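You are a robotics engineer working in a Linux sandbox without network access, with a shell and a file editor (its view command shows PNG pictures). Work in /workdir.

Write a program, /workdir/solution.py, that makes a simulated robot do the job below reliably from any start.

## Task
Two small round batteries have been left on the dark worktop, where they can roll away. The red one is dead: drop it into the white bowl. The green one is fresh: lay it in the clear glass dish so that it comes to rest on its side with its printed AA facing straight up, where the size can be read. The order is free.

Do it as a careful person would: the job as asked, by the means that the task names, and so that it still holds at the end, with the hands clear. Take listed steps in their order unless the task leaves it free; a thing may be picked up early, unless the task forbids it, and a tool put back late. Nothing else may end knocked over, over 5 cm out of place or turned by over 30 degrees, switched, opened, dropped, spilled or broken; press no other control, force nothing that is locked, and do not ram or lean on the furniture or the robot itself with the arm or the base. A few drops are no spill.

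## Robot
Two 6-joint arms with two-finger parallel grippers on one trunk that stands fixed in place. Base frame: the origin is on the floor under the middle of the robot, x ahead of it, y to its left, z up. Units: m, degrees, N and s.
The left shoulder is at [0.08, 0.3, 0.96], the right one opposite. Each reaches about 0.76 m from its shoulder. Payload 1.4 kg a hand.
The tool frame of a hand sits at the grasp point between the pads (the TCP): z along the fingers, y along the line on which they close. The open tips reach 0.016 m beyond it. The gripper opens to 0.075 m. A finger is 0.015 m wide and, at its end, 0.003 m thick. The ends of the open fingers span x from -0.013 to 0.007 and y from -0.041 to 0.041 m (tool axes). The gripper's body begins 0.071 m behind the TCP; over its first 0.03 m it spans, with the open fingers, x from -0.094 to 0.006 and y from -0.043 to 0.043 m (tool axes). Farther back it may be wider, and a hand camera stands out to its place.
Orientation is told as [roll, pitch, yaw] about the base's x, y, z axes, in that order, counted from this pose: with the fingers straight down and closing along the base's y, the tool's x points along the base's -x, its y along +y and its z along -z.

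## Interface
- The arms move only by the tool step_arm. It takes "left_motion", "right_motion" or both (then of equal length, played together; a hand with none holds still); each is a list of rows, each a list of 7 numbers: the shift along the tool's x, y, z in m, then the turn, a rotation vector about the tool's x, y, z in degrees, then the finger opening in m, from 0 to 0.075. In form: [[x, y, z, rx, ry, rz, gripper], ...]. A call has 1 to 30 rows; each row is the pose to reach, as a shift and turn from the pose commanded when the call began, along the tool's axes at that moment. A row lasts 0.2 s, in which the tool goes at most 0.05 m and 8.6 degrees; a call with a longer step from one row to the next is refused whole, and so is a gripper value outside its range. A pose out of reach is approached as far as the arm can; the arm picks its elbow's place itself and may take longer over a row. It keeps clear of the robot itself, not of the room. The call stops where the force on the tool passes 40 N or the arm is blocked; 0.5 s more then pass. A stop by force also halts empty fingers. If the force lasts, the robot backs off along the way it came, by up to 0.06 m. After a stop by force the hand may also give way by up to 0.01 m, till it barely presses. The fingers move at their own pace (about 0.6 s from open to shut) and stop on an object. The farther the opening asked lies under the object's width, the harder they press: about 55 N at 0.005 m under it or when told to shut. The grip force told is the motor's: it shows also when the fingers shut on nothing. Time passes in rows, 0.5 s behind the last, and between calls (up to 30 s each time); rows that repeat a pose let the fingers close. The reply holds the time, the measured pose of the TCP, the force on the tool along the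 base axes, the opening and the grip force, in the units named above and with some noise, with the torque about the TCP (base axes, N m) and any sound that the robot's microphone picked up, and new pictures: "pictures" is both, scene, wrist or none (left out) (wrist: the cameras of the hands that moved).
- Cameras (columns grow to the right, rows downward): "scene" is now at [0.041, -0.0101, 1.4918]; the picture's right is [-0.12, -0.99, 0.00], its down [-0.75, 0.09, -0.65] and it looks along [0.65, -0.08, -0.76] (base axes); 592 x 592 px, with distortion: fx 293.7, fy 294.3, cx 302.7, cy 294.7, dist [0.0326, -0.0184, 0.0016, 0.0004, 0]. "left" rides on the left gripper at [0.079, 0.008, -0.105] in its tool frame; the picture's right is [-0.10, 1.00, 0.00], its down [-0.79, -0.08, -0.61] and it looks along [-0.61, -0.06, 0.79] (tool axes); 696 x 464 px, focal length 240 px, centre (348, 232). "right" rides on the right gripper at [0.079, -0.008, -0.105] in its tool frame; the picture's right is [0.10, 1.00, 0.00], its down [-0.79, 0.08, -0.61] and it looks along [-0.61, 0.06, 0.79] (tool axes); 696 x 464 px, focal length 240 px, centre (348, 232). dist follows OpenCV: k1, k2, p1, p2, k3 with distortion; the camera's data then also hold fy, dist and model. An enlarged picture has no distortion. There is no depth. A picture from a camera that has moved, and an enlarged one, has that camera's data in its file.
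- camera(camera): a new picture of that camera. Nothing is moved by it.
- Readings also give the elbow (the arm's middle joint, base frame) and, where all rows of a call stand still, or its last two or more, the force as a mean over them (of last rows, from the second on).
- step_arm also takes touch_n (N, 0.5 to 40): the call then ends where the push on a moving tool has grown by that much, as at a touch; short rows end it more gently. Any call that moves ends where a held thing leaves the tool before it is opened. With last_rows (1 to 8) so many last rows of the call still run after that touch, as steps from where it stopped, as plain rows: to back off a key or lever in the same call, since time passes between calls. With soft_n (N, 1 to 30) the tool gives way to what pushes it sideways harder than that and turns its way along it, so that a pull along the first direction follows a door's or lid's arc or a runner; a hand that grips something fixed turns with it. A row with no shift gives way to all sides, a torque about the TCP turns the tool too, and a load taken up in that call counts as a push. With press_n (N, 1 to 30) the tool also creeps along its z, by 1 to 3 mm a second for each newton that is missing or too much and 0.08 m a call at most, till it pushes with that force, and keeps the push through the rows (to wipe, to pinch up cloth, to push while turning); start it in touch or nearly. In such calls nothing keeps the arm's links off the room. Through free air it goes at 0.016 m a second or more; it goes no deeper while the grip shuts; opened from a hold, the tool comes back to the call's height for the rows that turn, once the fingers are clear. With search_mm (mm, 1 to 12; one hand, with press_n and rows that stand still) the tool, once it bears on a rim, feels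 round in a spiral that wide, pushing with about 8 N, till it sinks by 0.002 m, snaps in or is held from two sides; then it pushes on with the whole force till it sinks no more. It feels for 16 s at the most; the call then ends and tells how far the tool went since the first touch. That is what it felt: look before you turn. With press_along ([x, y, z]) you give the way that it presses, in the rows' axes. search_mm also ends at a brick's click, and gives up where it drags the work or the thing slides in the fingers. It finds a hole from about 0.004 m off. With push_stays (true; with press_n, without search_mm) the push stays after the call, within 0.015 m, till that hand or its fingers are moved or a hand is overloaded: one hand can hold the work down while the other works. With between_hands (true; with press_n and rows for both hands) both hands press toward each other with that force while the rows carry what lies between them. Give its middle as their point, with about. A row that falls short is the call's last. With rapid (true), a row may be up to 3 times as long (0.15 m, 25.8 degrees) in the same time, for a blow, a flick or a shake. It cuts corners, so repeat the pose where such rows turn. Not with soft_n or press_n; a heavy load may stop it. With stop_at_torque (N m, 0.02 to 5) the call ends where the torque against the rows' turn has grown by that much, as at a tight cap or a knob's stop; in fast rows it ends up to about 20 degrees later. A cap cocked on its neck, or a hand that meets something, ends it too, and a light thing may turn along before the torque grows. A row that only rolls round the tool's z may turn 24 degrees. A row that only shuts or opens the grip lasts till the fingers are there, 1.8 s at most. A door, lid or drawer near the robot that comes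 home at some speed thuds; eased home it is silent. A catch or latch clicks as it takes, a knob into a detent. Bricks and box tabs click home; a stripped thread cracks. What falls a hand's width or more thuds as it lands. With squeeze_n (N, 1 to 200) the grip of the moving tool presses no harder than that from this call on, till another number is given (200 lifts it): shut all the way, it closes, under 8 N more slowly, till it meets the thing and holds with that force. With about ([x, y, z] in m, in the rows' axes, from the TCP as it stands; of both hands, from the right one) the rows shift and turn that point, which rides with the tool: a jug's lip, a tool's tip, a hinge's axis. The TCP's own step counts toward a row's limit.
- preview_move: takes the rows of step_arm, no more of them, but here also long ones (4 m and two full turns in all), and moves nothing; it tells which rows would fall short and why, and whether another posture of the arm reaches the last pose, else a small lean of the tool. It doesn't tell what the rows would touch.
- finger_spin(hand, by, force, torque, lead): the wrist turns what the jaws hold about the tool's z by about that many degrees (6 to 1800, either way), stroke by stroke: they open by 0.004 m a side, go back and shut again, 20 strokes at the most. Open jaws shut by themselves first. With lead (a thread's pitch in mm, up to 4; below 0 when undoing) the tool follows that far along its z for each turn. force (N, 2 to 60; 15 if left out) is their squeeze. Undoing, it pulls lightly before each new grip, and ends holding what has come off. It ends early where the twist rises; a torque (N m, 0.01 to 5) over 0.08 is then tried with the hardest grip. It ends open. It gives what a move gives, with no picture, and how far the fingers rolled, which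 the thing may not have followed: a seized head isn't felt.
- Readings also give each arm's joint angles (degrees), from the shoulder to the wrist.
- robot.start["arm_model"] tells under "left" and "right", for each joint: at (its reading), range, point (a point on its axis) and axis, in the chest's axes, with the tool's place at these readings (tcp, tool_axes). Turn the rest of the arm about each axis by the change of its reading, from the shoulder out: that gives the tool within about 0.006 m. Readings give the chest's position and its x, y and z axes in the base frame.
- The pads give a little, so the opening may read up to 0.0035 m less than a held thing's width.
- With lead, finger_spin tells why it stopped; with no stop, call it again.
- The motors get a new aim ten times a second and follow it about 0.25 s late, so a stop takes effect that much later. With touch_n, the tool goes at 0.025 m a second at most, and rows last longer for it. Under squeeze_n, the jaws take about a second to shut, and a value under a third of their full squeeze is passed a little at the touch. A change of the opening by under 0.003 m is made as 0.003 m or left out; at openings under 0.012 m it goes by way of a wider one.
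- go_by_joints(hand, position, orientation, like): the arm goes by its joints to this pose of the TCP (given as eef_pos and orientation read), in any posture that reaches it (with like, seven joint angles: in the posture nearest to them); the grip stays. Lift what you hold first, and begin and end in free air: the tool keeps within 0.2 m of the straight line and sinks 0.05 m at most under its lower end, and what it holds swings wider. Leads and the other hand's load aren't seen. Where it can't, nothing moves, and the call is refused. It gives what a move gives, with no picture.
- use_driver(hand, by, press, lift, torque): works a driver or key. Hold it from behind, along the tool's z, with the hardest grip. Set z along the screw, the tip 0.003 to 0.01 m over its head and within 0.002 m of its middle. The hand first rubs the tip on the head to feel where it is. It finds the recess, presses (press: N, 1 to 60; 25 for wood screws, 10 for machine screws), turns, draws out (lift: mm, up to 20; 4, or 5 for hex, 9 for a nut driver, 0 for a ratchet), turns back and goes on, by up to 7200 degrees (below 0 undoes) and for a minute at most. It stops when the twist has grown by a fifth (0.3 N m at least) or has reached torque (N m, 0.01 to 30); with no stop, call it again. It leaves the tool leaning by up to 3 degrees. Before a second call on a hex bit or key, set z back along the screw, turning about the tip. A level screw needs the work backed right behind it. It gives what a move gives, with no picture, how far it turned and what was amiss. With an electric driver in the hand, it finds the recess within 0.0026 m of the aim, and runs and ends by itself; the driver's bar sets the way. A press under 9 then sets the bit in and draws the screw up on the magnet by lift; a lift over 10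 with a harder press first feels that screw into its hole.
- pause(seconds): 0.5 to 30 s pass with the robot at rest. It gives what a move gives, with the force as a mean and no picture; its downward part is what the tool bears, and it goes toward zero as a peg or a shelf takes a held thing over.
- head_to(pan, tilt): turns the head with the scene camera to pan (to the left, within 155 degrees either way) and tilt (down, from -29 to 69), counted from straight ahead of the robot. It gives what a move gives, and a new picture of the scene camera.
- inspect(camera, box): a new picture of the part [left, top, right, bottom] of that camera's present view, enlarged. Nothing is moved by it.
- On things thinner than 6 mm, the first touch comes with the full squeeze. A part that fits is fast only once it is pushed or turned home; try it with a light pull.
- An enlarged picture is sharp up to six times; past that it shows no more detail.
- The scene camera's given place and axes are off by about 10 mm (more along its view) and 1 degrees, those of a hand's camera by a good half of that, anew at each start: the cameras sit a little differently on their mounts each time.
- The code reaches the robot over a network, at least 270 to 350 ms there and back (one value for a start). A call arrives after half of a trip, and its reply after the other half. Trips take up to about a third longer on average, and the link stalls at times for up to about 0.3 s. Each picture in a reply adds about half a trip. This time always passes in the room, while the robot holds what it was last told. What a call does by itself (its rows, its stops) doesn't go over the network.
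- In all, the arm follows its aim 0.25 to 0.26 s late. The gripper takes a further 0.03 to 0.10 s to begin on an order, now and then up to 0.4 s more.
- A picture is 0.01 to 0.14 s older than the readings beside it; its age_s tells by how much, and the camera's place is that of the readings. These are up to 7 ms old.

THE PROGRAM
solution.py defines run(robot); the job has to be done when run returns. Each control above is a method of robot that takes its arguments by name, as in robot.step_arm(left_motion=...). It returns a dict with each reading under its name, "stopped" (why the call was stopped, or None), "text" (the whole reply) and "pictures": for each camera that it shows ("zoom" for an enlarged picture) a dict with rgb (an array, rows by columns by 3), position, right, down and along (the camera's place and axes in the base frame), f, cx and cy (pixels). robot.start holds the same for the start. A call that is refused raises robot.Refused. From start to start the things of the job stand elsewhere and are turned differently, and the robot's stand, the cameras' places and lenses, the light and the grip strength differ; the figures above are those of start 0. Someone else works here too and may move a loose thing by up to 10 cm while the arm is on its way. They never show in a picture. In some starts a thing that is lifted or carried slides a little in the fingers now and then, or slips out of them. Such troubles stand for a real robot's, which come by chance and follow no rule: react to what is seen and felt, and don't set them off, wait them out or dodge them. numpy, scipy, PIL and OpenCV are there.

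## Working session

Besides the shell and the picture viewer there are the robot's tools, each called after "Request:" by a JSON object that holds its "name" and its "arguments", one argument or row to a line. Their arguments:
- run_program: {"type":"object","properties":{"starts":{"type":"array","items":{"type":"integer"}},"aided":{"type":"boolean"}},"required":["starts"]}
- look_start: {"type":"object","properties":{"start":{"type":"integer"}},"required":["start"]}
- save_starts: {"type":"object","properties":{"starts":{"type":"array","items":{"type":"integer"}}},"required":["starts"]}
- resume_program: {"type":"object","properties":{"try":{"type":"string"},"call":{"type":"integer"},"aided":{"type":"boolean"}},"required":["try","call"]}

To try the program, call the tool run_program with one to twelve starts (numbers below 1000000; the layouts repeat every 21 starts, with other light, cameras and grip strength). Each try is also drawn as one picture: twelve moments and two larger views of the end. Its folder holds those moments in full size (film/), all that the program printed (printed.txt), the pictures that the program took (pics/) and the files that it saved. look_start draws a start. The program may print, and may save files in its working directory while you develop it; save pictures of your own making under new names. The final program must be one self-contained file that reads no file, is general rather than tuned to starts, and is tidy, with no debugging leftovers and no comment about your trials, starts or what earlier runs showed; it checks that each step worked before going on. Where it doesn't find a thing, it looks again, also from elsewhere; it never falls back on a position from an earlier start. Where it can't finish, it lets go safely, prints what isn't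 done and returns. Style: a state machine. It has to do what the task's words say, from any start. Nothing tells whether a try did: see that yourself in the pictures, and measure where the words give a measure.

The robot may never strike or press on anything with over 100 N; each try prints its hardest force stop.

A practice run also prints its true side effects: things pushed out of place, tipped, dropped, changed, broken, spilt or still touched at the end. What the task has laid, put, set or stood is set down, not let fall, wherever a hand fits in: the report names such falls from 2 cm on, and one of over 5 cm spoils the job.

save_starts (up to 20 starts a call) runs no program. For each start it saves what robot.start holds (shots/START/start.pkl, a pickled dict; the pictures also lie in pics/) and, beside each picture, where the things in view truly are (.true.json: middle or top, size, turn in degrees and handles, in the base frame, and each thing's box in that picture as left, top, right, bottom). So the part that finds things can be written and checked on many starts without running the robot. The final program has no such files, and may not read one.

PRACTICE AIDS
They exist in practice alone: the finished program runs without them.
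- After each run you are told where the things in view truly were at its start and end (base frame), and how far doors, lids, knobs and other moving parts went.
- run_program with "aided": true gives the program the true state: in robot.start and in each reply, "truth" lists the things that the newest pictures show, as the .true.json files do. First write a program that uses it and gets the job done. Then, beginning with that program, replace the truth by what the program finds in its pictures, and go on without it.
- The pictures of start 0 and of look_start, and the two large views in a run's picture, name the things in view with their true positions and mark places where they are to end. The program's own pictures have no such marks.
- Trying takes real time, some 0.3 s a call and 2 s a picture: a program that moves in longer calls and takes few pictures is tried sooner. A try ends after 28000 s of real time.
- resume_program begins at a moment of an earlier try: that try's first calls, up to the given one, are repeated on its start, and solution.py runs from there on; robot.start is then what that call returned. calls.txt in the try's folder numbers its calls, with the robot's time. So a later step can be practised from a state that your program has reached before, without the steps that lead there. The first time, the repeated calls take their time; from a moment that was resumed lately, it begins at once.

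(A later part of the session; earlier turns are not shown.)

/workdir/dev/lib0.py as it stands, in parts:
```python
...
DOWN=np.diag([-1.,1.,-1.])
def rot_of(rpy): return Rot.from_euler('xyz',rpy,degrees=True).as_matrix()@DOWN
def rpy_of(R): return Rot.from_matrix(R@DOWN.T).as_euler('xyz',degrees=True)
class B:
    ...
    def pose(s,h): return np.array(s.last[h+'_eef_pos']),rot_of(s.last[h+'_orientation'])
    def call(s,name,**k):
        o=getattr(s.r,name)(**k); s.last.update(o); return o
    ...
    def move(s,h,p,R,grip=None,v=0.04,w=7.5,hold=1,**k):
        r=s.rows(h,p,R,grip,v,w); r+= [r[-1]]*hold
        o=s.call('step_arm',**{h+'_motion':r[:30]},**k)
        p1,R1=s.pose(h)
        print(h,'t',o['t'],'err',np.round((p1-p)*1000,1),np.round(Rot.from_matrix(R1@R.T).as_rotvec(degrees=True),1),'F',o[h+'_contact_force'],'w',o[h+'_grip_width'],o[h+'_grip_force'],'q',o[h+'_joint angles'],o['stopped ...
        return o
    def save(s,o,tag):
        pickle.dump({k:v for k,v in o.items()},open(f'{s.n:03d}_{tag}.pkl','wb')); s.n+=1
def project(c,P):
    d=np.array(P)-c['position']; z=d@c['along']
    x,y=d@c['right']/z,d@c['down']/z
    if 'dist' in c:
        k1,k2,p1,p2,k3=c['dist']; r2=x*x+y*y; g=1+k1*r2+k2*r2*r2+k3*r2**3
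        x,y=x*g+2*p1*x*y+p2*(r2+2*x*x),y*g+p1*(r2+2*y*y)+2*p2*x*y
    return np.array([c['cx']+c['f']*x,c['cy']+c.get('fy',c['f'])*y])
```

View /workdir/pics/a.png

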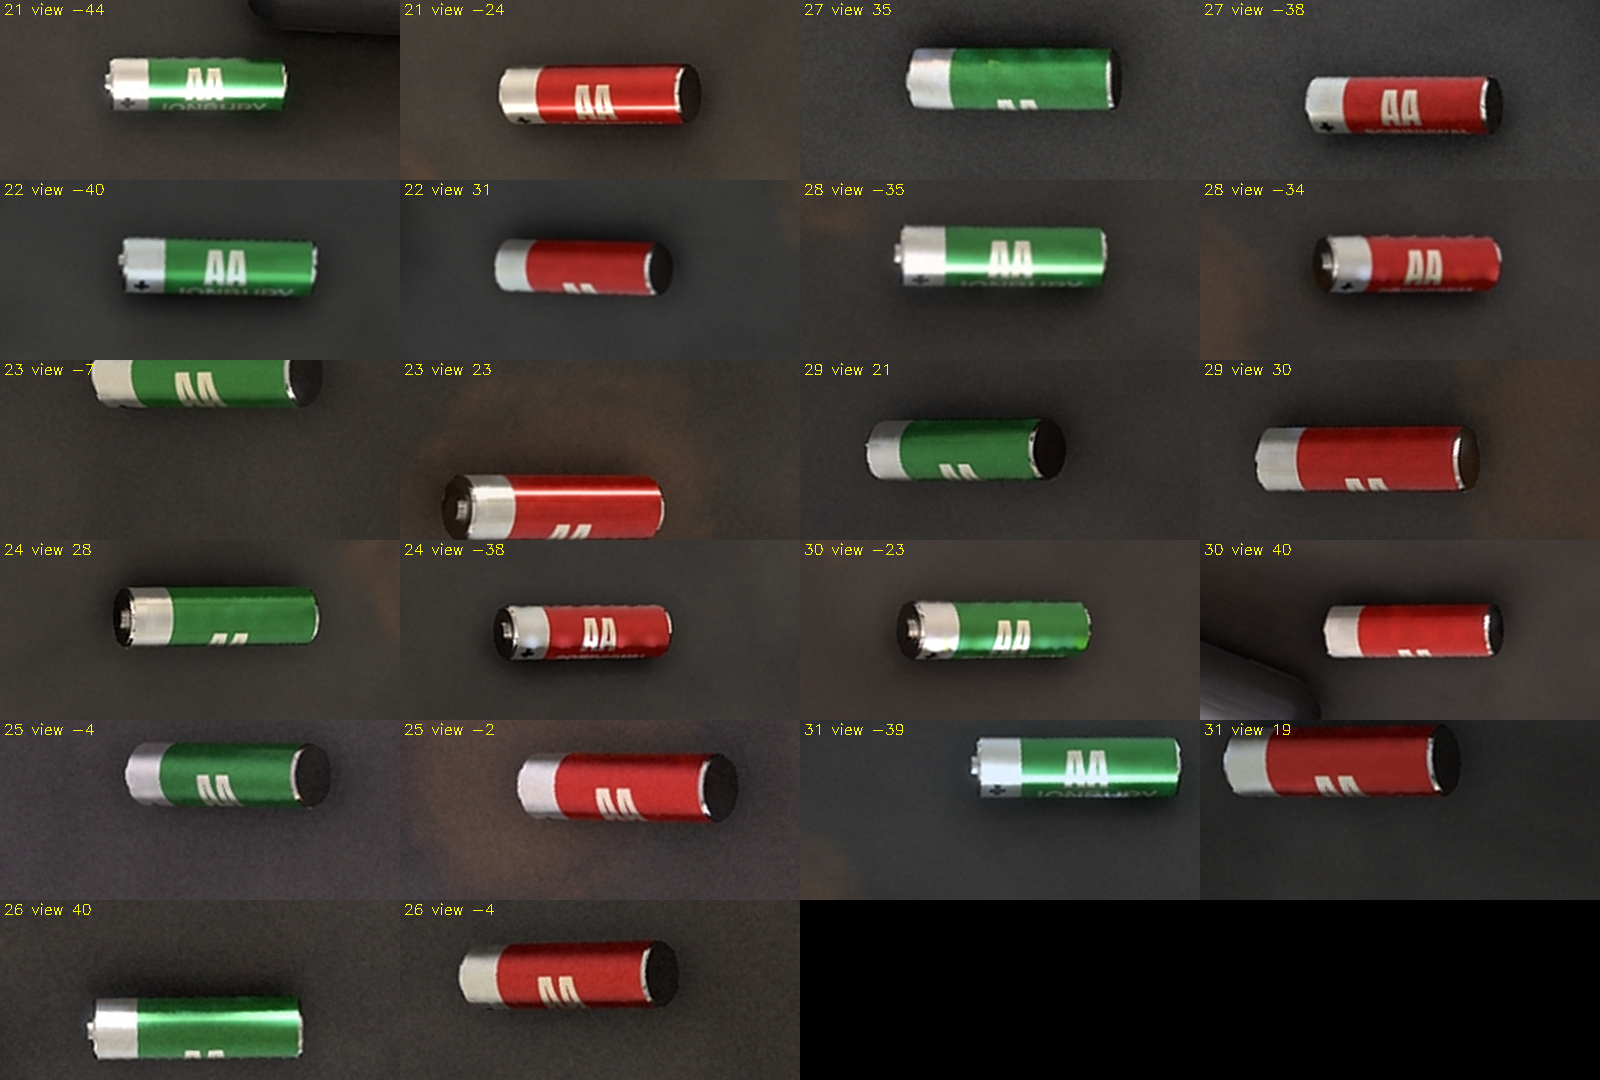

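```bash
cd /workdir; cat > dev/kin.py <<'EOF'
class Kin:
    """Closed-form joint angles of one arm (base yaw, three pitch joints, wrist yaw and roll)."""
    def __init__(s,m,chest):
        i=[k for k,a in enumerate(m['axis']) if np.linalg.norm(a)>0.5]
        ax=np.array(m['axis'])[i]; pt=np.array(m['point'])[i]+chest; q0=np.array(m['at'])[i]
        s.rng=np.array(m['range'])[i]; s.q0=q0
        R0=np.array(m['tool_axes']).T
        s.base=pt[0]
        n=ax[4]; wrist=pt[4]+n*((pt[5]-pt[4])@n)
        s.wrist=R0.T@(wrist-np.array(m['tcp'])-chest)
        az=np.arctan2(-ax[1][0],ax[1][1]); er=np.array([np.cos(az),np.sin(az),0])
        pl=lambda p: complex(p[2],(p-s.base)@er)
        s.sh=pl(pt[1]); links=[pl(pt[2])-s.sh,pl(pt[3])-pl(pt[2]),pl(wrist)-pl(pt[3])]
        s.len=np.abs(links)
        s.sign=np.array([np.sign(ax[0][2]),1,1,1,np.sign(ax[4]@er),np.sign(ax[5]@R0[:,2])])
        s.zero=np.zeros(6); s.zero=q0-s.joints(np.array(m['tcp'])+chest,R0)
    def joints(s,p,R):
        w=p+R@s.wrist-s.base*[1,1,0]
        az=np.arctan2(w[...,1],w[...,0]); o=0*az
        er=np.stack([np.cos(az),np.sin(az),o],-1); et=np.stack([-np.sin(az),np.cos(az),o],-1)
        z=R[...,2]; dot=lambda a,b:(a*b).sum(-1)
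        link=z[...,2]+1j*dot(z,er); link=link/np.abs(link)
        q5=np.arcsin(np.clip(dot(z,et),-1,1))
        q6=np.arctan2(dot(R[...,0],et),dot(R[...,1],et))
        d=w[...,2]+1j*dot(w,er)-s.len[2]*link-s.sh
        a,b=s.len[:2]; c=(abs(d)**2-a*a-b*b)/(2*a*b)
        q3=np.where(abs(c)<1,np.arccos(np.clip(c,-1,1)),np.nan)
        q2=np.angle(d/(a+b*np.exp(1j*np.nan_to_num(q3))))
        q4=np.angle(link*np.exp(-1j*(q2+np.nan_to_num(q3))))
        return np.degrees(np.stack([az,q2,q3,q4,q5,q6],-1))*s.sign+s.zero
    def margin(s,p,R):
        q=s.joints(p,R)
        return np.nan_to_num(np.minimum(q-s.rng[:,0],s.rng[:,1]-q).min(-1),nan=-99)
def tool(yaw,tilt,lean=0):
    yaw,tilt,lean=np.broadcast_arrays(yaw,tilt,lean)
    return (Rot.from_euler('ZXY',np.stack([yaw,lean,-tilt],-1).reshape(-1,3),degrees=True).as_matrix()@DOWN).reshape(yaw.shape+(3,3))
EOF
cat > /tmp/a.py <<'EOF'
exec(open('dev/lib0.py').read()); exec(open('dev/kin.py').read())
np.set_printoptions(precision=3,suppress=True,linewidth=200)
for st in (5,):
  s=pickle.load(open(f'shots/{st}/start.pkl','rb'))
  for h in ('left','right'):
    K=Kin(s['arm_model'][h],np.array(s['chest position']))
    print(K.wrist,K.len,K.zero,K.sign)
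print(K.joints(np.array([0.3357, -0.2683, 1.0321]),rot_of([0.6,-1,0.9])),[5.5, 11.1, 80.3, 87.6, 89.5, 4.6])
print(K.joints(np.array([0.443-0.0393, 0.003-0.1189, 0.912+0.15-0.0654]),Rot.from_rotvec([-0.1,-2,26.2],degrees=True).as_matrix()@rot_of([0,0,-50])),[23.6, 33.3, 57.3, 87.5, 90.4, 47.3])
T=np.arange(-40,66,1)
print('r   ',*[f'{y:>9}' for y in range(0,151,15)])
for r in (0.25,0.3,0.35,0.4,0.43,0.46,0.5,0.55,0.6,0.65,0.7):
    row=[]
    for yaw in range(0,151,15):
        m=K.margin(np.array([0.06+r,-0.3,0.917]),tool(yaw,T))>2
        row.append(f'{T[m].min():4d}..{T[m].max():3d}' if m.any() else '    -    ')
    print(f'{r:4.2f}',*row)
EOF
python3 /tmp/a.py
```

```text
[-0.044 -0.    -0.166] [0.264 0.252 0.074] [  0.007  -0.02   13.781 -13.758  89.996   0.007] [-1.  1.  1.  1.  1. -1.]
[-0.044  0.    -0.166] [0.264 0.252 0.074] [ -0.011  -0.003  13.773 -13.775  90.003  -0.012] [ 1.  1.  1.  1. -1.  1.]
[ 5.479 11.048 80.33  87.572 89.484  4.578] [5.5, 11.1, 80.3, 87.6, 89.5, 4.6]
[23.569 33.225 57.415 87.423 90.46  47.357] [23.6, 33.3, 57.3, 87.5, 90.4, 47.3]
r            0        15        30        45        60        75        90       105       120       135       150
0.25  -26.. 65  -27.. 65  -30.. 65  -35.. 65  -40.. 65  -40.. 60  -40.. 44  -40.. 27  -40..  7  -40..-19     -    
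0.30  -20.. 65  -20.. 65  -23.. 65  -27.. 65  -35.. 65  -40.. 65  -40.. 48  -40.. 29  -40..  6  -40..-32     -    
0.35  -13.. 65  -13.. 65  -15.. 65  -19.. 65  -27.. 65  -40.. 65  -40.. 52  -40.. 31  -40..  5     -         -    
0.40   -6.. 65   -6.. 65   -7.. 65  -10.. 65  -16.. 65  -29.. 65  -40.. 53  -40.. 32  -40..  4     -         -    
0.43   -1.. 65   -1.. 65   -2.. 65   -4.. 65   -8.. 65  -19.. 65  -40.. 47  -40.. 25  -40..  3     -         -    
0.46    4.. 65    4.. 65    4.. 65    3.. 65    1.. 65   -5.. 65  -35.. 35  -40.. 15  -40..  2     -         -    
0.50   12.. 65   12.. 65   12.. 65   13.. 65   15.. 65   22.. 65     -      -40.. -5  -40..  0     -         -    
0.55   23.. 65   24.. 65   25.. 65   28.. 65   37.. 65     -         -         -      -40..-17     -         -    
0.60   34.. 65   35.. 65   38.. 65   44.. 65   59.. 65     -         -         -         -         -         -    
0.65   45.. 65   47.. 65   51.. 65   60.. 65     -         -         -         -         -         -         -    
0.70   58.. 65   60.. 65   65.. 65     -         -         -         -         -         -         -         -    
```

```bash
cd /workdir; cat dev/lib0.py dev/kin.py > solution.py; cat >> solution.py <<'EOF'
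def run(robot):
    b=B(robot)
    for h,sg in(('left',1),('right',-1)):
        p,R=b.pose(h)
        if p[2]<1.0: b.move(h,[p[0],p[1],0.98],R)
        b.move(h,[0.25,sg*0.46,1.10],rot_of([0,-25,sg*40]))
    b.call('head_to',pan=0,tilt=52)
    def zoom(cam,P,s,tag):
        o=b.call('camera',camera=cam); b.save(o,tag); c=o['pictures'][cam]
        u,v=project(c,P); k=1.5 if cam!='scene' else 1
        o=b.call('inspect',camera=cam,box=[int(u-s*k),int(v-s),int(u+s*k),int(v+s)]); b.save(o,tag+'z')
        print('   truth',[(t['centre'],t['yaw'],t['tilt']) for t in o['truth'] if t['name']=='aa battery'])
    P=np.array([0.506,-0.115,0.912]); h='right'; R=tool(-10,25)
    b.move(h,P+[-0.04,0,0.13],tool(-10,35))
    b.move(h,P+[0,0,0.06],R,grip=0.07)
    zoom('right',P,60,'hover'); zoom('scene',P+[-0.05,0,0.12],80,'hand')
    b.move(h,P+[0,0,0.025],R)
    zoom('right',P,70,'low')
    for k in range(10):
        p,R0=b.pose(h); b.move(h,p+[0,0,-0.003],R0)
    zoom('right',P,70,'down')
    p,R0=b.pose(h); b.move(h,p+[0,0,0.004],R0)
    p,R0=b.pose(h); b.move(h,p,R0,grip=0.0,squeeze_n=15,hold=6)
    zoom('right',P,70,'shut')
    pg=b.pose(h)[0]
    b.move(h,pg+[0,0,0.04],R)
    b.move(h,pg+[0,0,0.04],tool(20,42))
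    b.move(h,pg+[0,0,0.01],tool(20,42))
    b.move(h,pg+[0,0,-0.01],tool(20,42),touch_n=4)
    zoom('scene',P+[-0.05,0,0.05],70,'tilt')
    zoom('right',P,70,'held')
    p,R0=b.pose(h); b.move(h,p,R0,grip=0.065,hold=5)
    zoom('right',P,70,'free')
    b.move(h,pg+[0,0,0.08],tool(20,42))
    b.move(h,[0.25,-0.46,1.10],rot_of([0,-25,-40]))
    zoom('scene',P,50,'end')
EOF
```

```text
(no output)
```

Request:
{"name": "run_program", "arguments": {
  "starts": [22],
  "aided": true
}}

```text
start 22: the program ran to its end; ended at 59 s after 45 calls; force stops 0; side effects: none; picture: runs/005_start22/film.png
truly, at the start (base frame, m): aa battery middle [0.506, -0.115, 0.912], turned -100.0 degrees; glass dish top [0.487, -0.312, 0.91], turned -150.0 degrees; aa battery middle [0.572, -0.066, 0.912], turned 132.0 degrees; bowl top [0.446, 0.198, 0.912], turned 147.0 degrees; glass dish middle [0.487, -0.312, 0.928], turned -150.0 degrees; oven temperature dial middle [0.369, 0.53, 0.805], turned to -0.0 degrees (shut 0.0, open 260.0); white breakfast bowl middle [0.446, 0.198, 0.936], turned 147.0 degrees; mild coffee pod middle [0.667, -0.212, 0.922], turned 176.0 degrees; cutlery drawer middle [0.618, -0.115, 0.792], slid to 0.0 (shut 0.0, open 0.44); pen middle [0.578, -0.549, 0.909], turned -165.0 degrees; coffee tally sheet middle [0.56, -0.575, 0.905], its own corners [[0.421, -0.475, 0.905], [0.429, -0.685, 0.905], [0.699, -0.675, 0.905], [0.691, -0.465, 0.906]], 100% lying open; mild coffee pod middle [0.666, -0.157, 0.922], turned 178.0 degrees; drip grid middle [0.723, -0.375, 0.925], turned -90.0 degrees; long coffee pod middle [0.724, -0.212, 0.922], turned 178.0 degrees; long coffee pod middle [0.725, -0.158, 0.922], turned -177.0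 degrees
truly, at the end (base frame, m): aa battery middle [0.498, -0.115, 0.912], turned -71.0 degrees; glass dish top [0.487, -0.312, 0.91], turned -150.0 degrees; aa battery middle [0.572, -0.066, 0.912], turned 132.0 degrees; bowl top [0.446, 0.198, 0.912], turned 147.0 degrees; oven temperature dial middle [0.369, 0.53, 0.805], turned to -0.0 degrees (shut 0.0, open 260.0); glass dish middle [0.487, -0.312, 0.928], turned -150.0 degrees; white breakfast bowl middle [0.446, 0.198, 0.936], turned 147.0 degrees; coffee tally sheet middle [0.56, -0.575, 0.905], its own corners [[0.421, -0.475, 0.905], [0.429, -0.685, 0.905], [0.699, -0.675, 0.905], [0.691, -0.465, 0.906]], 100% lying open; pen middle [0.578, -0.549, 0.909], turned -165.0 degrees; red onion middle [0.497, -0.767, 0.963], turned -50.0 degrees; red onion middle [0.464, -0.812, 0.947], turned 155.0 degrees
truly, parts that move: oven temperature dial turns from 0 (shut) to 260 (open) degrees: -0 at the start, -0 to -0 on the way, -0 at the end; cutlery drawer slides from 0 (shut) to 440 (open) mm: 0 at the start, 0 to 0 on the way, 0 at the end; pod chamber lid turns from 0 (shut) to 85 (open) degrees: -0 at the start, -0 to -0 on the way, -0 at the end; pan drawer slides from 0 (shut) to 440 (open) mm: 0 at the start, 0 to 0 on the way, 0 at the end; small cup key slides from 0 (shut) to 3 (open) mm: -0 at the start, -0 to -0 on the way, -0 at the end
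 None
right t 28.0 err [0.  0.1 2.8] [ 0.1 -0.   0. ] F [4.9, 4.2, 4.5] w 0.0699 0.1 q [24.5, 37.8, 0.0, 68.1, 53.5, 103.7, 31.9] None
right t 29.3 err [0.  0.  2.9] [-0.  -0.1 -0. ] F [5.9, 3.4, 5.3] w 0.0699 0.0 q [24.5, 37.7, 0.0, 68.3, 53.3, 103.7, 31.8] None
right t 30.6 err [0. 0. 3.] [ 0.1 -0.2  0. ] F [5.5, 4.1, 6.6] w 0.0699 0.2 q [24.5, 37.4, 0.0, 68.8, 52.8, 103.7, 31.8] None
right t 31.8 err [-0.1  0.   2.9] [ 0.1 -0.2 -0. ] F [3.1, 3.5, 5.6] w 0.0699 0.1 q [24.6, 37.1, 0.0, 69.4, 52.2, 103.7, 31.8] None
right t 33.1 err [ 0.  -0.1  2.9] [ 0.1 -0.2  0. ] F [4.1, 4.0, 7.9] w 0.0699 0.1 q [24.5, 36.8, 0.0, 69.9, 51.8, 103.7, 31.7] None
   truth [([0.506, -0.115, 0.912], -100.0, 0), ([0.572, -0.066, 0.912], 132.0, 0)]
right t 35.5 err [ 0.   0.  -3.9] [0. 0. 0.] F [-0.1, 1.8, 5.3] w 0.0699 0.0 q [24.5, 36.8, 0.0, 69.9, 51.8, 103.7, 31.7] None
right t 39.2 err [-0.4 -1.9 -0.5] [-0.3  0.2 -0.1] F [-1.5, 0.7, 3.8] w 0.0497 15.0 q [24.4, 36.9, 0.0, 69.9, 52.0, 103.9, 31.6] None
   truth [([0.512, -0.114, 0.912], -100.0, 38), ([0.572, -0.066, 0.912], 132.0, 0)]
right t 41.9 err [ -1.1   0.  -10.9] [0.  0.8 0.3] F [-6.5, -2.7, -2.1] w 0.0497 14.8 q [24.3, 37.7, 0.0, 61.7, 60.2, 103.3, 31.6] None
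right t 44.0 err [ 1.5  0.8 -5.7] [-0.2  1.  -0.5] F [4.4, 2.3, 0.6] w 0.0497 15.7 q [22.8, 20.4, 0.0, 93.2, 25.5, 92.0, 2.6] None
right t 45.3 err [0.5 0.4 3.5] [ 0.2 -0.5 -0. ] F [3.5, 1.7, 1.4] w 0.0497 15.4 q [22.8, 20.1, 0.0, 99.2, 18.2, 91.9, 2.1] None
right t 47.0 err [-2.  -0.3 13.9] [ 0.  -0.3  0.2] F [-2.1, -0.9, -0.8] w 0.0497 15.2 q [22.8, 20.3, 0.0, 101.1, 16.3, 91.8, 1.9] stopped in row 1 (right hand): the force on the tool changed by as much as was asked; the commanded pose now lies on the row's line, as far along as the tool got
   truth [([0.509, -0.111, 0.919], -71.0, 22), ([0.572, -0.066, 0.912], 132.0, 0)]
   truth [([0.509, -0.111, 0.92], -71.0, 22), ([0.572, -0.066, 0.912], 132.0, 0)]
right t 51.5 err [ 0.4 -0.2  0.2] [ 0.1  0.  -0. ] F [-0.9, 0.1, -0.6] w 0.0647 0.0 q [22.8, 20.4, 0.0, 101.1, 16.3, 91.7, 1.9] None
   truth [([0.498, -0.115, 0.912], -71.0, 73), ([0.572, -0.066, 0.912], 132.0, 0)]
right t 54.2 err [ 1.1 -0.7 -5.6] [-0.   0.1  0.2] F [-3.8, -1.9, -3.7] w 0.0647 0.1 q [22.6, 18.6, 0.0, 87.0, 32.6, 91.6, 1.8] None
right t 57.6 err [ 0.3 -0.3  2.4] [ 0.1 -0.5 -0.4] F [-1.0, 1.9, -3.7] w 0.0647 0.1 q [-40.3, -12.2, 0.0, 87.4, 79.5, 89.8, 0.3] None
   truth [([0.498, -0.115, 0.912], -71.0, 73), ([0.572, -0.066, 0.912], 132.0, 0)]
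```

```bash
cd /workdir; cut -c1-170 runs/005_start22/printed.txt | head -18; ls runs/005_start22/*.pkl | xargs -n1 basename | tr '\n' ' '; cat > dev/mont.py <<'EOF'
import sys,pickle,cv2,numpy as np,glob
def load(f):
    if f.endswith('.png'): return cv2.imread(f)
    o=pickle.load(open(f,'rb')); return list(o['pictures'].values())[0]['rgb'][...,::-1].copy()
def mont(ims,cols,out,scale=1,gamma=1):
    H=max(i.shape[0] for i in ims); W=max(i.shape[1] for i in ims)
    ims=[cv2.copyMakeBorder(i,0,H-i.shape[0],0,W-i.shape[1],0) for i in ims]
    while len(ims)%cols: ims.append(ims[0]*0)
    m=np.vstack([np.hstack(ims[k:k+cols]) for k in range(0,len(ims),cols)])
    if gamma!=1: m=(255*(m/255.)**gamma).astype(np.uint8)
    if scale!=1: m=cv2.resize(m,None,fx=scale,fy=scale,interpolation=cv2.INTER_AREA)
    cv2.imwrite(out,m)
if __name__=='__main__':
    mont([load(f) for f in sys.argv[4:]],int(sys.argv[1]),'/workdir/pics/a.png',float(sys.argv[2]),float(sys.argv[3]))
EOF
cd runs/005_start22; python3 ../../dev/mont.py 2 1 0.7 *_hover.pkl *_hoverz.pkl *_down.pkl *_downz.pkl *_shutz.pkl *_heldz.pkl; cp ../../pics/a.png ../../pics/b.png;  python3 ../../dev/mont.py 3 1 0.6 *_handz.pkl *_tiltz.pkl *_endz.pkl
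```

```text
left t 2.1 err [-0.6 -0.8 -3.8] [-0.3  0.8 -0. ] F [2.2, 1.1, -0.5] w 0.0749 0.0 q [-15.3, 3.7, 0.0, 101.8, 75.2, 89.3, -16.1] None
left t 4.6 err [-0.5  0.7 -0.4] [ 0.1 -0.  -0.5] F [-0.2, -1.0, -3.1] w 0.0749 0.0 q [-40.3, -12.4, 0.0, 88.3, 79.0, 89.8, -0.7] None
right t 6.3 err [-2.4 -0.4 -3.2] [-0.   0.8 -0.1] F [-0.6, 0.5, -1.6] w 0.0749 0.0 q [0.0, 4.0, 0.0, 101.3, 75.5, 89.6, -0.4] None
right t 8.8 err [ 0.9 -0.8  0.9] [-0.  -0.6 -0.2] F [0.2, 1.9, -3.9] w 0.0749 0.0 q [-40.4, -12.4, 0.0, 88.1, 78.8, 89.6, 0.0] None
right t 13.7 err [-5.6  1.8  3.5] [0.2 0.1 0.4] F [-1.5, -2.3, -1.0] w 0.0749 0.0 q [29.8, 21.3, 0.0, 67.3, 63.0, 111.2, 34.0] None
right t 15.4 err [2.3 1.4 2.2] [-0.3 -1.  -0.4] F [-8.5, -3.4, -3.5] w 0.0699 0.1 q [24.9, 38.0, 0.0, 55.9, 64.6, 104.7, 32.4] None
   truth [([0.506, -0.115, 0.912], -100.0, 0), ([0.572, -0.066, 0.912], 132.0, 0)]
   truth [([0.506, -0.115, 0.912], -100.0, 0), ([0.572, -0.066, 0.912], 132.0, 0)]
right t 19.1 err [ 0.2  1.1 -2.5] [-0.1  0.6  0.1] F [2.5, 1.9, 1.4] w 0.0699 0.1 q [24.6, 37.8, 0.0, 64.9, 56.9, 103.7, 32.0] None
   truth [([0.506, -0.115, 0.912], -100.0, 0), ([0.572, -0.066, 0.912], 132.0, 0)]
right t 21.6 err [-0.1 -0.2 -0.4] [0. 0. 0.] F [2.6, 2.8, 1.2] w 0.0699 0.0 q [24.6, 37.8, 0.0, 65.6, 56.1, 103.7, 32.0] None
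right t 22.8 err [0.9 0.  1.4] [-0.  -0.1 -0. ] F [2.7, 2.3, 1.1] w 0.0699 0.0 q [24.6, 37.8, 0.0, 66.0, 55.6, 103.7, 31.9] None
right t 24.1 err [-0.4 -0.2  0.1] [0. 0. 0.] F [2.2, 2.4, 1.3] w 0.0699 0.0 q [24.6, 37.8, 0.0, 66.7, 55.0, 103.7, 31.9] None
right t 25.4 err [-0.2 -0.3 -0.7] [-0.1  0.1 -0. ] F [2.3, 1.8, 0.8] w 0.0699 0.1 q [24.6, 37.8, 0.0, 67.5, 54.3, 103.7, 31.9] None
right t 26.7 err [0.7 0.1 0.7] [ 0.1 -0.2  0. ] F [2.7, 1.4, 2.9] w 0.0699 0.0 q [24.5, 37.8, 0.0, 68.1, 53.5, 103.7, 31.9] None
right t 28.0 err [0.  0.1 2.8] [ 0.1 -0.   0. ] F [4.9, 4.2, 4.5] w 0.0699 0.1 q [24.5, 37.8, 0.0, 68.1, 53.5, 103.7, 31.9] None
right t 29.3 err [0.  0.  2.9] [-0.  -0.1 -0. ] F [5.9, 3.4, 5.3] w 0.0699 0.0 q [24.5, 37.7, 0.0, 68.3, 53.3, 103.7, 31.8] None
right t 30.6 err [0. 0. 3.] [ 0.1 -0.2  0. ] F [5.5, 4.1, 6.6] w 0.0699 0.2 q [24.5, 37.4, 0.0, 68.8, 52.8, 103.7, 31.8] None
000_hover.pkl 001_hoverz.pkl 002_hand.pkl 003_handz.pkl 004_low.pkl 005_lowz.pkl 006_down.pkl 007_downz.pkl 008_shut.pkl 009_shutz.pkl 010_tilt.pkl 011_tiltz.pkl 012_held.pkl 013_heldz.pkl 014_free.pkl 015_freez.pkl 016_end.pkl 017_endz.pkl 
```

View /workdir/pics/b.png

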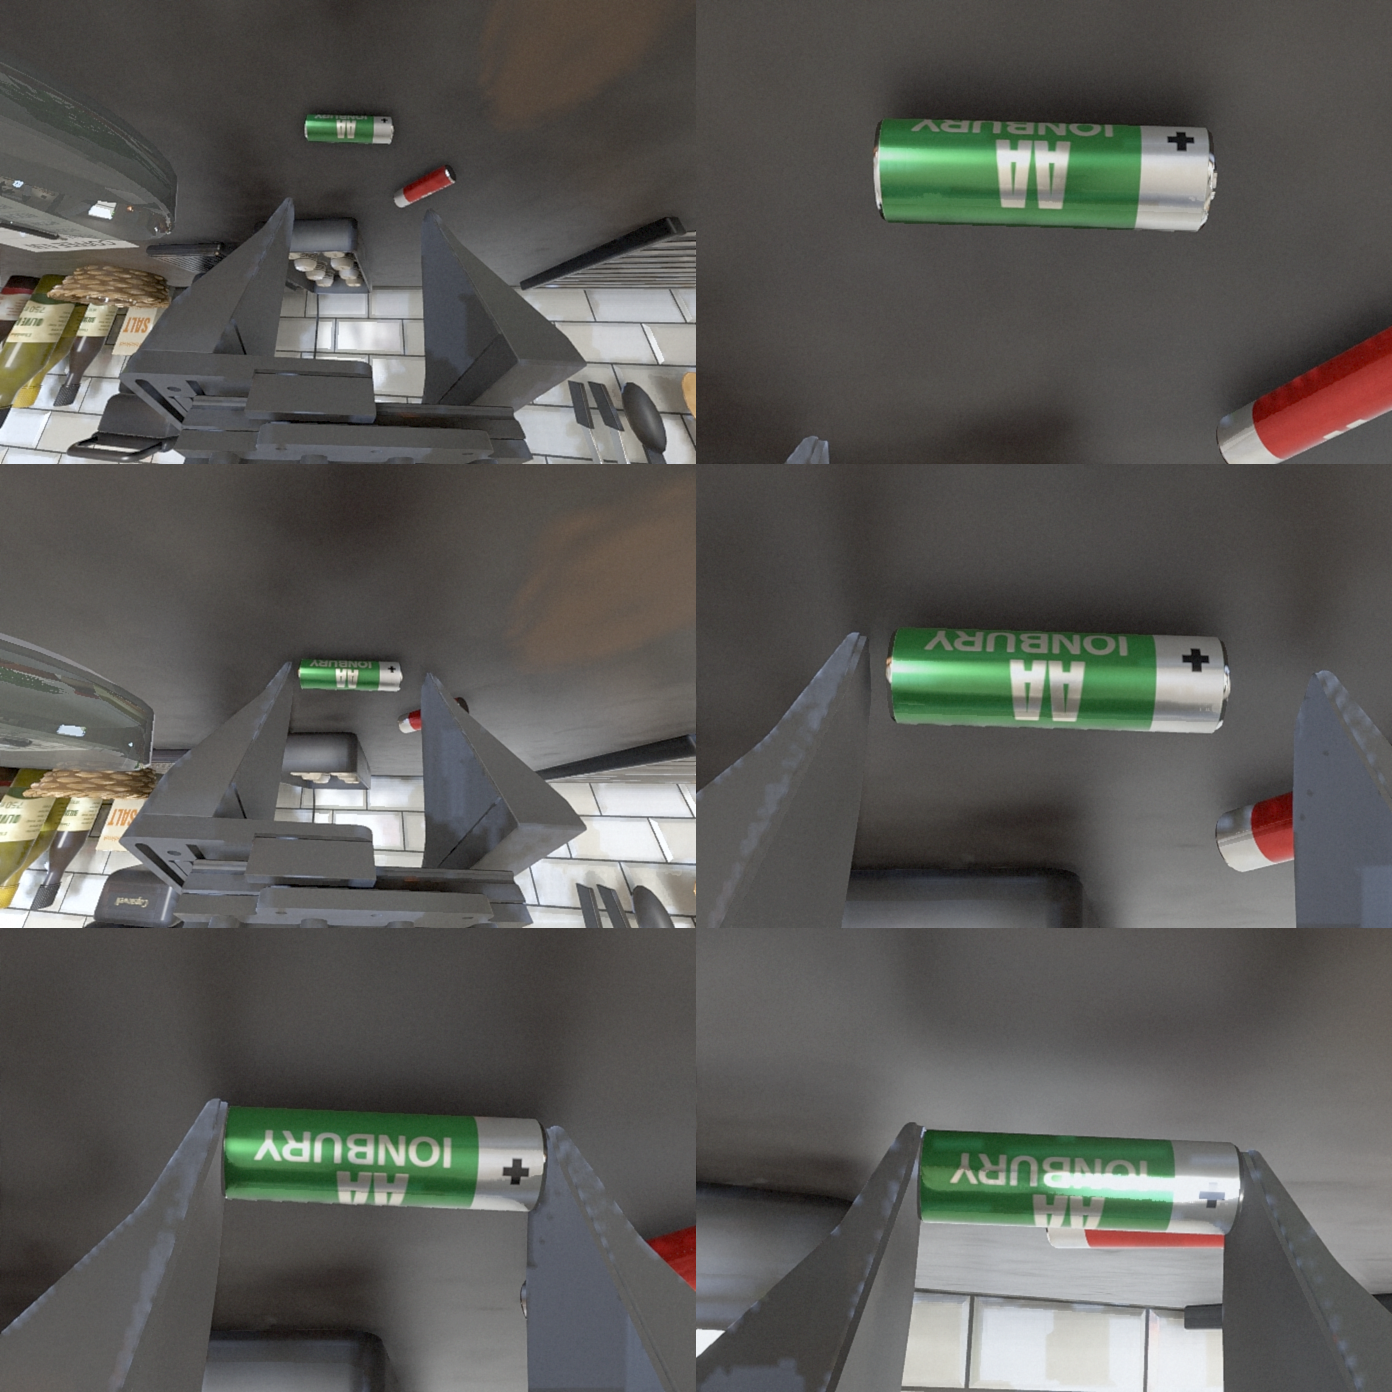

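View /workdir/pics/a.png

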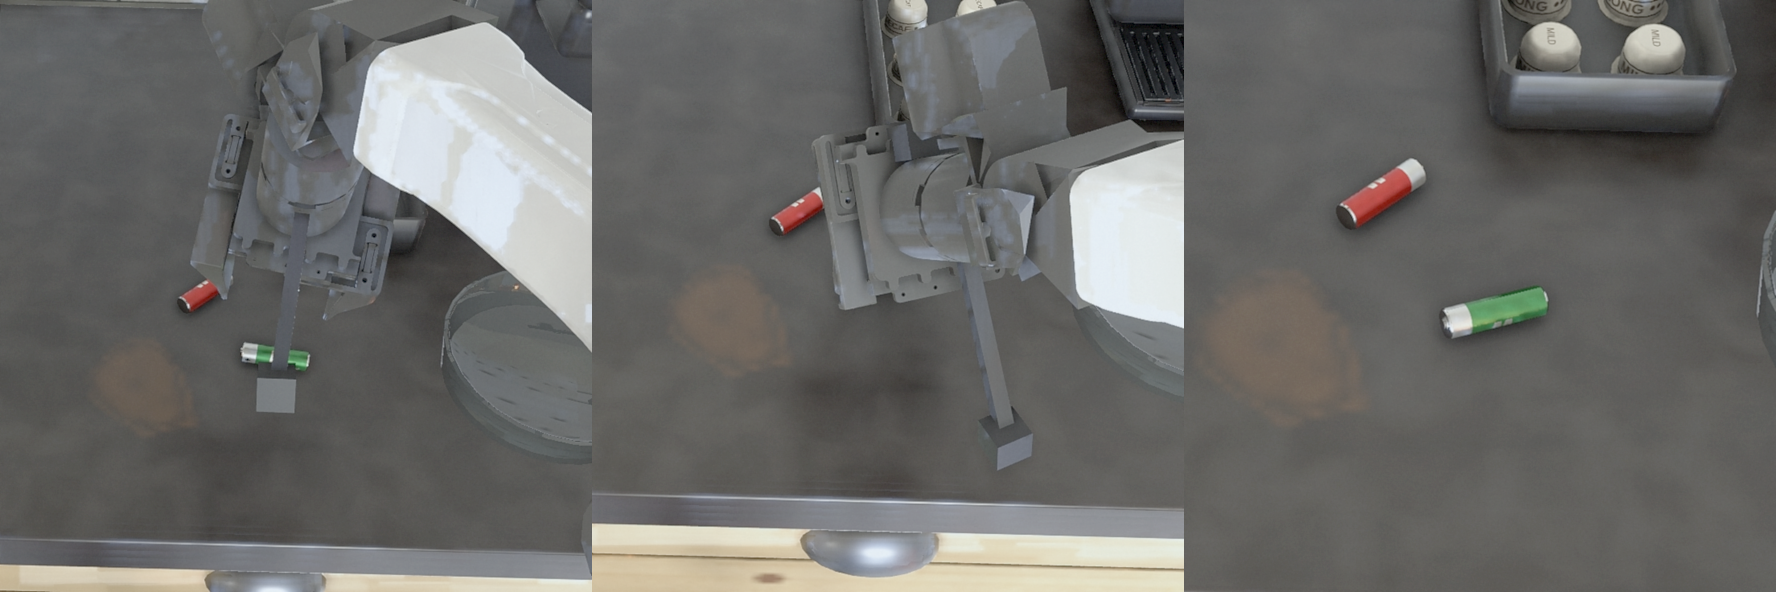

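```bash
cd /workdir; cat > /tmp/a.py <<'EOF'
exec(open('dev/lib0.py').read()); exec(open('dev/kin.py').read())
np.set_printoptions(precision=3,suppress=True,linewidth=200)
s=pickle.load(open(f'shots/1/start.pkl','rb'))
K=Kin(s['arm_model']['right'],np.array(s['chest position']))
C=np.array([0.04,0,1.49])
for P in ([0.36,-0.02,1.2],[0.33,0.0,1.25]):
  P=np.array(P); v=P-C; v/=np.linalg.norm(v)
  for sg in (1,-1):
    for a in range(0,360,30):
        e1=np.cross(v,[0,0,1]); e1/=np.linalg.norm(e1); e2=np.cross(v,e1)
        z=np.cos(np.radians(a))*e1+np.sin(np.radians(a))*e2; y=sg*v
        R=np.c_[np.cross(y,z),y,z]
        if K.margin(P,R)>3: print(P,sg,a,z,rpy_of(R),K.joints(P,R))
EOF
python3 /tmp/a.py
```

```text
[ 0.36 -0.02  1.2 ] -1 180 [ 0.062  0.998 -0.   ] [ 90.    -47.871  -3.576] [ 19.361  -1.692 103.476 -11.785  22.941  42.122]
[ 0.36 -0.02  1.2 ] -1 210 [0.389 0.843 0.371] [118.934 -39.962 -44.295] [ 24.109  -8.018 132.577 -62.491  52.338  64.186]
[0.33 0.   1.25] -1 180 [-0.  1. -0.] [ 90.    -50.389   0.   ] [24.149 -2.654 92.621  0.032 24.153 39.604]
[0.33 0.   1.25] -1 210 [0.319 0.866 0.385] [121.139 -41.85  -42.162] [ 29.029 -12.72  125.148 -51.286  52.951  62.059]
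[0.33 0.   1.25] -1 240 [0.552 0.5   0.667] [136.3   -22.656 -69.791] [ 42.9    -8.101 138.94  -82.693  90.552  58.358]
```

```bash
cd /workdir; cat dev/lib0.py dev/kin.py > solution.py; cat >> solution.py <<'EOF'
def run(robot):
    b=B(robot)
    for h,sg in(('left',1),('right',-1)):
        p,R=b.pose(h)
        if p[2]<1.0: b.move(h,[p[0],p[1],0.98],R)
        b.move(h,[0.25,sg*0.46,1.10],rot_of([0,-25,sg*40]))
    b.call('head_to',pan=0,tilt=40)
    def zoom(cam,P,s,tag):
        o=b.call('camera',camera=cam); o.update({k:v for k,v in b.last.items() if k not in o}); b.save(o,tag); c=o['pictures'][cam]
        u,v=project(c,P); k=1.5 if cam!='scene' else 1
        o=b.call('inspect',camera=cam,box=[int(u-s*k),int(v-s),int(u+s*k),int(v+s)]); o.update({k:v for k,v in b.last.items() if k not in o}); b.save(o,tag+'z')
    h='right'
    o=b.call('go_by_joints',hand=h,position=[0.33,0,1.25],orientation=[121.1,-41.85,-42.16])
    p,R=b.pose(h)
    zoom('right',p,70,'open')
    zoom('scene',p-0.06*R[:,2],120,'side')
    b.move(h,p,R,grip=0.0,hold=5)
    zoom('scene',p-0.01*R[:,2],50,'tip')
    zoom('right',p,40,'shut')
    R2=R@Rot.from_euler('z',-90,degrees=True).as_matrix()
    b.move(h,p,R2,grip=0.03)
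    zoom('scene',p-0.01*R[:,2],50,'tip')
    zoom('right',p,40,'part')
EOF
```

```text
(no output)
```

Request:
{"name": "run_program", "arguments": {
  "starts": [26]
}}

```text
start 26: the program crashed; ended at 7 s after 4 calls; force stops 0; side effects: none; picture: runs/006_start26/film.png
truly, at the start (base frame, m): aa battery middle [0.52, 0.069, 0.912], turned 97.0 degrees; glass dish top [0.391, -0.175, 0.91], turned 136.0 degrees; aa battery middle [0.427, 0.06, 0.912], turned -165.0 degrees; bowl top [0.357, 0.184, 0.912], turned -3.0 degrees; white breakfast bowl middle [0.357, 0.184, 0.936], turned -3.0 degrees; red onion middle [0.447, -0.617, 0.963], turned -50.0 degrees; red onion middle [0.414, -0.662, 0.947], turned 155.0 degrees; red onion middle [0.413, -0.709, 0.986], turned -152.0 degrees; coffee tally sheet middle [0.51, -0.425, 0.905], its own corners [[0.371, -0.325, 0.905], [0.379, -0.535, 0.905], [0.649, -0.525, 0.905], [0.641, -0.315, 0.906]], 100% lying open; red onion middle [0.475, -0.658, 0.938], turned -7.0 degrees; yellow onion middle [0.514, -0.619, 0.946], turned -81.0 degrees; yellow onion middle [0.392, -0.74, 0.939], turned -176.0 degrees; pen middle [0.528, -0.399, 0.909], turned -165.0 degrees; red onion middle [0.476, -0.694, 0.985], turned 141.0 degrees; red onion middle [0.448, -0.709, 0.937], turned -118.0 degrees; glass dish middle [0.391, -0.175, 0.928], turned 136.0 degrees
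truly, at the end (base frame, m): aa battery middle [0.52, 0.069, 0.912], turned 97.0 degrees; glass dish top [0.391, -0.175, 0.91], turned 136.0 degrees; aa battery middle [0.427, 0.06, 0.912], turned -165.0 degrees; bowl top [0.357, 0.184, 0.912], turned -3.0 degrees; red onion middle [0.447, -0.617, 0.963], turned -50.0 degrees; red onion middle [0.414, -0.662, 0.947], turned 155.0 degrees; red onion middle [0.413, -0.709, 0.986], turned -152.0 degrees; coffee tally sheet middle [0.51, -0.425, 0.905], its own corners [[0.371, -0.325, 0.905], [0.379, -0.535, 0.905], [0.649, -0.525, 0.905], [0.641, -0.315, 0.906]], 100% lying open; red onion middle [0.475, -0.658, 0.938], turned -7.0 degrees; red onion middle [0.476, -0.694, 0.985], turned 141.0 degrees; yellow onion middle [0.514, -0.619, 0.946], turned -81.0 degrees; pen middle [0.528, -0.399, 0.909], turned -165.0 degrees; yellow onion middle [0.392, -0.74, 0.939], turned -176.0 degrees; white breakfast bowl middle [0.357, 0.184, 0.936], turned -3.0 degrees; red onion middle [0.448, -0.709, 0.937], turned -118.0 degrees; glass dish middle [0.391, -0.175, 0.928], turned 136.0 degrees
left t 2.4 err [-3.  -0.7 -2.6] [-0.4  1.1  0.4] F [0.6, -0.7, -0.9] w 0.0749 0.1 q [-40.1, -12.0, 0.0, 88.3, 79.9, 90.4, 0.1] None
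right t 4.9 err [-0.1  1.9 -3.2] [0.5 0.6 0.6] F [-1.8, 0.7, -4.5] w 0.0749 0.1 q [-39.8, -12.1, 0.0, 88.5, 79.4, 89.9, -0.3] None
Traceback (most recent call last):
  File "solution.py", line 80, in run
    o=b.call('go_by_joints',hand=h,position=[0.33,0,1.25],orientation=[121.1,-41.85,-42.16])
  File "solution.py", line 11, in call
    o=getattr(s.r,name)(**k); s.last.update(o); return o
Refused: it found no way there; nothing moved
```

```bash
cd /workdir/runs/006_start26; cat > /tmp/a.py <<'EOF'
exec(open('/workdir/dev/lib0.py').read())
import sys,glob; sys.path.insert(0,'/workdir/dev'); from mont import *
ims=[]
for f in sorted(glob.glob('*z.pkl')):
    o=pickle.load(open(f,'rb')); c=o['pictures']['zoom']; im=(255*(c['rgb'][...,::-1]/255.)**0.55).astype(np.uint8).copy()
    p=np.array(o['right_eef_pos']); R=rot_of(o['right_orientation']); w=o['right_grip_width']/2
    for s in(1,-1):
      for x,z in[(0,0),(0,0.016),(0.007,0),(-0.013,0)]:
        u=project(c,p+R@[x,s*w,z]); cv2.circle(im,(int(u[0]),int(u[1])),2,(0,0,255) if z else (0,255,0),-1)
    ims.append(im)
mont(ims,3,'/workdir/pics/a.png',0.85)
EOF
python3 /tmp/a.py
```

```text
Traceback (most recent call last):
  File "/tmp/a.py", line 11, in <module>
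    mont(ims,3,'/workdir/pics/a.png',0.85)
    ~~~~^^^^^^^^^^^^^^^^^^^^^^^^^^^^^^^^^^
  File "/workdir/dev/mont.py", line 6, in mont
    H=max(i.shape[0] for i in ims); W=max(i.shape[1] for i in ims)
ValueError: max() iterable argument is empty
```

View /workdir/pics/a.png

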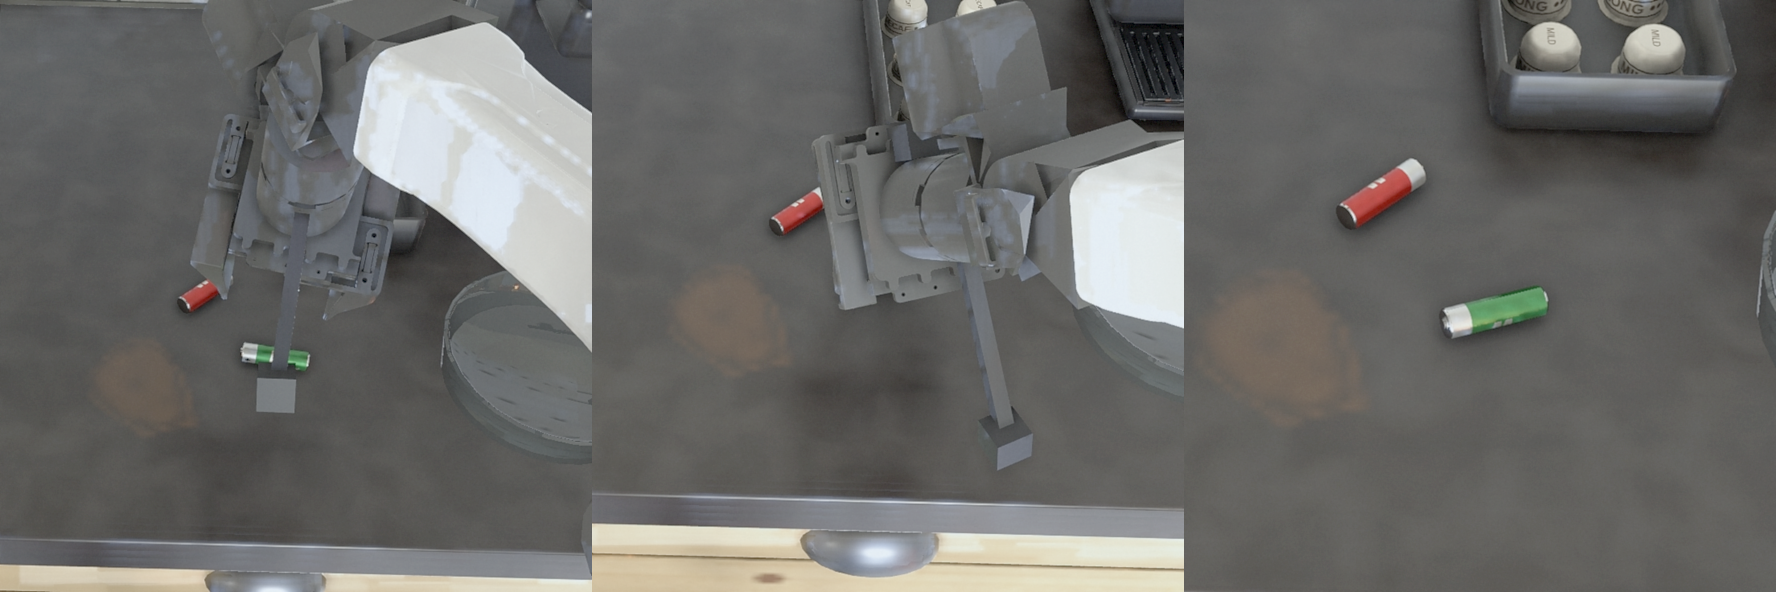

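```bash
cd /workdir; python3 - <<'EOF'
s=open('solution.py').read()
s=s.replace("o=b.call('go_by_joints',hand=h,position=[0.33,0,1.25],orientation=[121.1,-41.85,-42.16])","b.move(h,[0.42,-0.15,1.2],tool(20,70)); b.move(h,[0.36,0,1.23],rot_of([121.1,-41.85,-42.16]))")
open('solution.py','w').write(s)
EOF
```

```text
(no output)
```

Request:
{"name": "run_program", "arguments": {
  "starts": [26],
  "aided": true
}}

```text
start 26: the program ran to its end; ended at 26 s after 19 calls; force stops 0; side effects: none; picture: runs/007_start26/film.png
truly, at the start (base frame, m): aa battery middle [0.52, 0.069, 0.912], turned 97.0 degrees; glass dish top [0.391, -0.175, 0.91], turned 136.0 degrees; aa battery middle [0.427, 0.06, 0.912], turned -165.0 degrees; bowl top [0.357, 0.184, 0.912], turned -3.0 degrees; white breakfast bowl middle [0.357, 0.184, 0.936], turned -3.0 degrees; red onion middle [0.447, -0.617, 0.963], turned -50.0 degrees; red onion middle [0.414, -0.662, 0.947], turned 155.0 degrees; red onion middle [0.413, -0.709, 0.986], turned -152.0 degrees; coffee tally sheet middle [0.51, -0.425, 0.905], its own corners [[0.371, -0.325, 0.905], [0.379, -0.535, 0.905], [0.649, -0.525, 0.905], [0.641, -0.315, 0.906]], 100% lying open; red onion middle [0.475, -0.658, 0.938], turned -7.0 degrees; yellow onion middle [0.514, -0.619, 0.946], turned -81.0 degrees; yellow onion middle [0.392, -0.74, 0.939], turned -176.0 degrees; pen middle [0.528, -0.399, 0.909], turned -165.0 degrees; red onion middle [0.476, -0.694, 0.985], turned 141.0 degrees; red onion middle [0.448, -0.709, 0.937], turned -118.0 degrees; glass dish middle [0.391, -0.175, 0.928], turned 136.0 degrees
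truly, at the end (base frame, m): aa battery middle [0.52, 0.069, 0.912], turned 97.0 degrees; glass dish top [0.391, -0.175, 0.91], turned 136.0 degrees; aa battery middle [0.427, 0.06, 0.912], turned -165.0 degrees; bowl top [0.357, 0.184, 0.912], turned -3.0 degrees; white breakfast bowl middle [0.357, 0.184, 0.936], turned -3.0 degrees; glass dish middle [0.391, -0.175, 0.928], turned 136.0 degrees; oven temperature dial middle [0.319, 0.68, 0.805], turned to -0.0 degrees (shut 0.0, open 260.0); pod chamber lid middle [0.679, -0.225, 1.132], turned to -0.0 degrees (shut 0.0, open 85.0); mild coffee pod middle [0.617, -0.062, 0.922], turned 176.0 degrees
truly, parts that move: pod chamber lid turns from 0 (shut) to 85 (open) degrees: -0 at the start, -0 to -0 on the way, -0 at the end; oven temperature dial turns from 0 (shut) to 260 (open) degrees: -0 at the start, -0 to -0 on the way, -0 at the end; small cup key slides from 0 (shut) to 3 (open) mm: -0 at the start, -0 to -0 on the way, -0 at the end; large cup key slides from 0 (shut) to 3 (open) mm: -0 at the start, -0 to -0 on the way, -0 at the end
left t 2.3 err [-3.1 -0.7 -1.9] [-0.3  0.9  0.3] F [2.0, -0.2, 1.4] w 0.0749 0.1 q [-40.2, -12.2, 0.0, 88.3, 79.8, 90.4, 0.0] None
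right t 4.8 err [-0.2  1.3 -3.7] [0.9 0.7 0.6] F [0.8, -0.5, -0.6] w 0.0749 0.1 q [-40.1, -11.8, 0.0, 88.4, 79.5, 89.5, -0.6] None
right t 9.8 err [ 0.4 -2.5 -4.4] [-1.   0.3 -1.2] F [0.2, -2.4, 0.7] w 0.0749 0.0 q [24.5, -15.0, 0.0, 93.8, 31.8, 95.5, 1.2] None
right t 13.1 err [ 0.6 -1.1  7.9] [ 0.1 -1.1 -0. ] F [-0.8, -0.7, 0.4] w 0.0749 0.1 q [26.0, -5.6, 0.0, 122.7, -57.8, 50.1, 63.5] None
right t 17.9 err [-0.7  0.4 -0.1] [ 0.1 -0.3  0.2] F [-0.3, -0.5, 1.3] w 0.0 39.0 q [26.1, -5.4, 0.0, 122.8, -58.4, 50.0, 63.5] None
right t 23.6 err [ 1.5  2.3 -5. ] [-0.2  1.2  0.7] F [3.2, 0.2, 1.1] w 0.0299 0.0 q [35.8, -14.4, 0.0, 130.0, -52.4, 58.3, -31.4] None
```

```bash
cd /workdir/runs/007_start26; python3 /tmp/a.py
```

```text
(no output)
```

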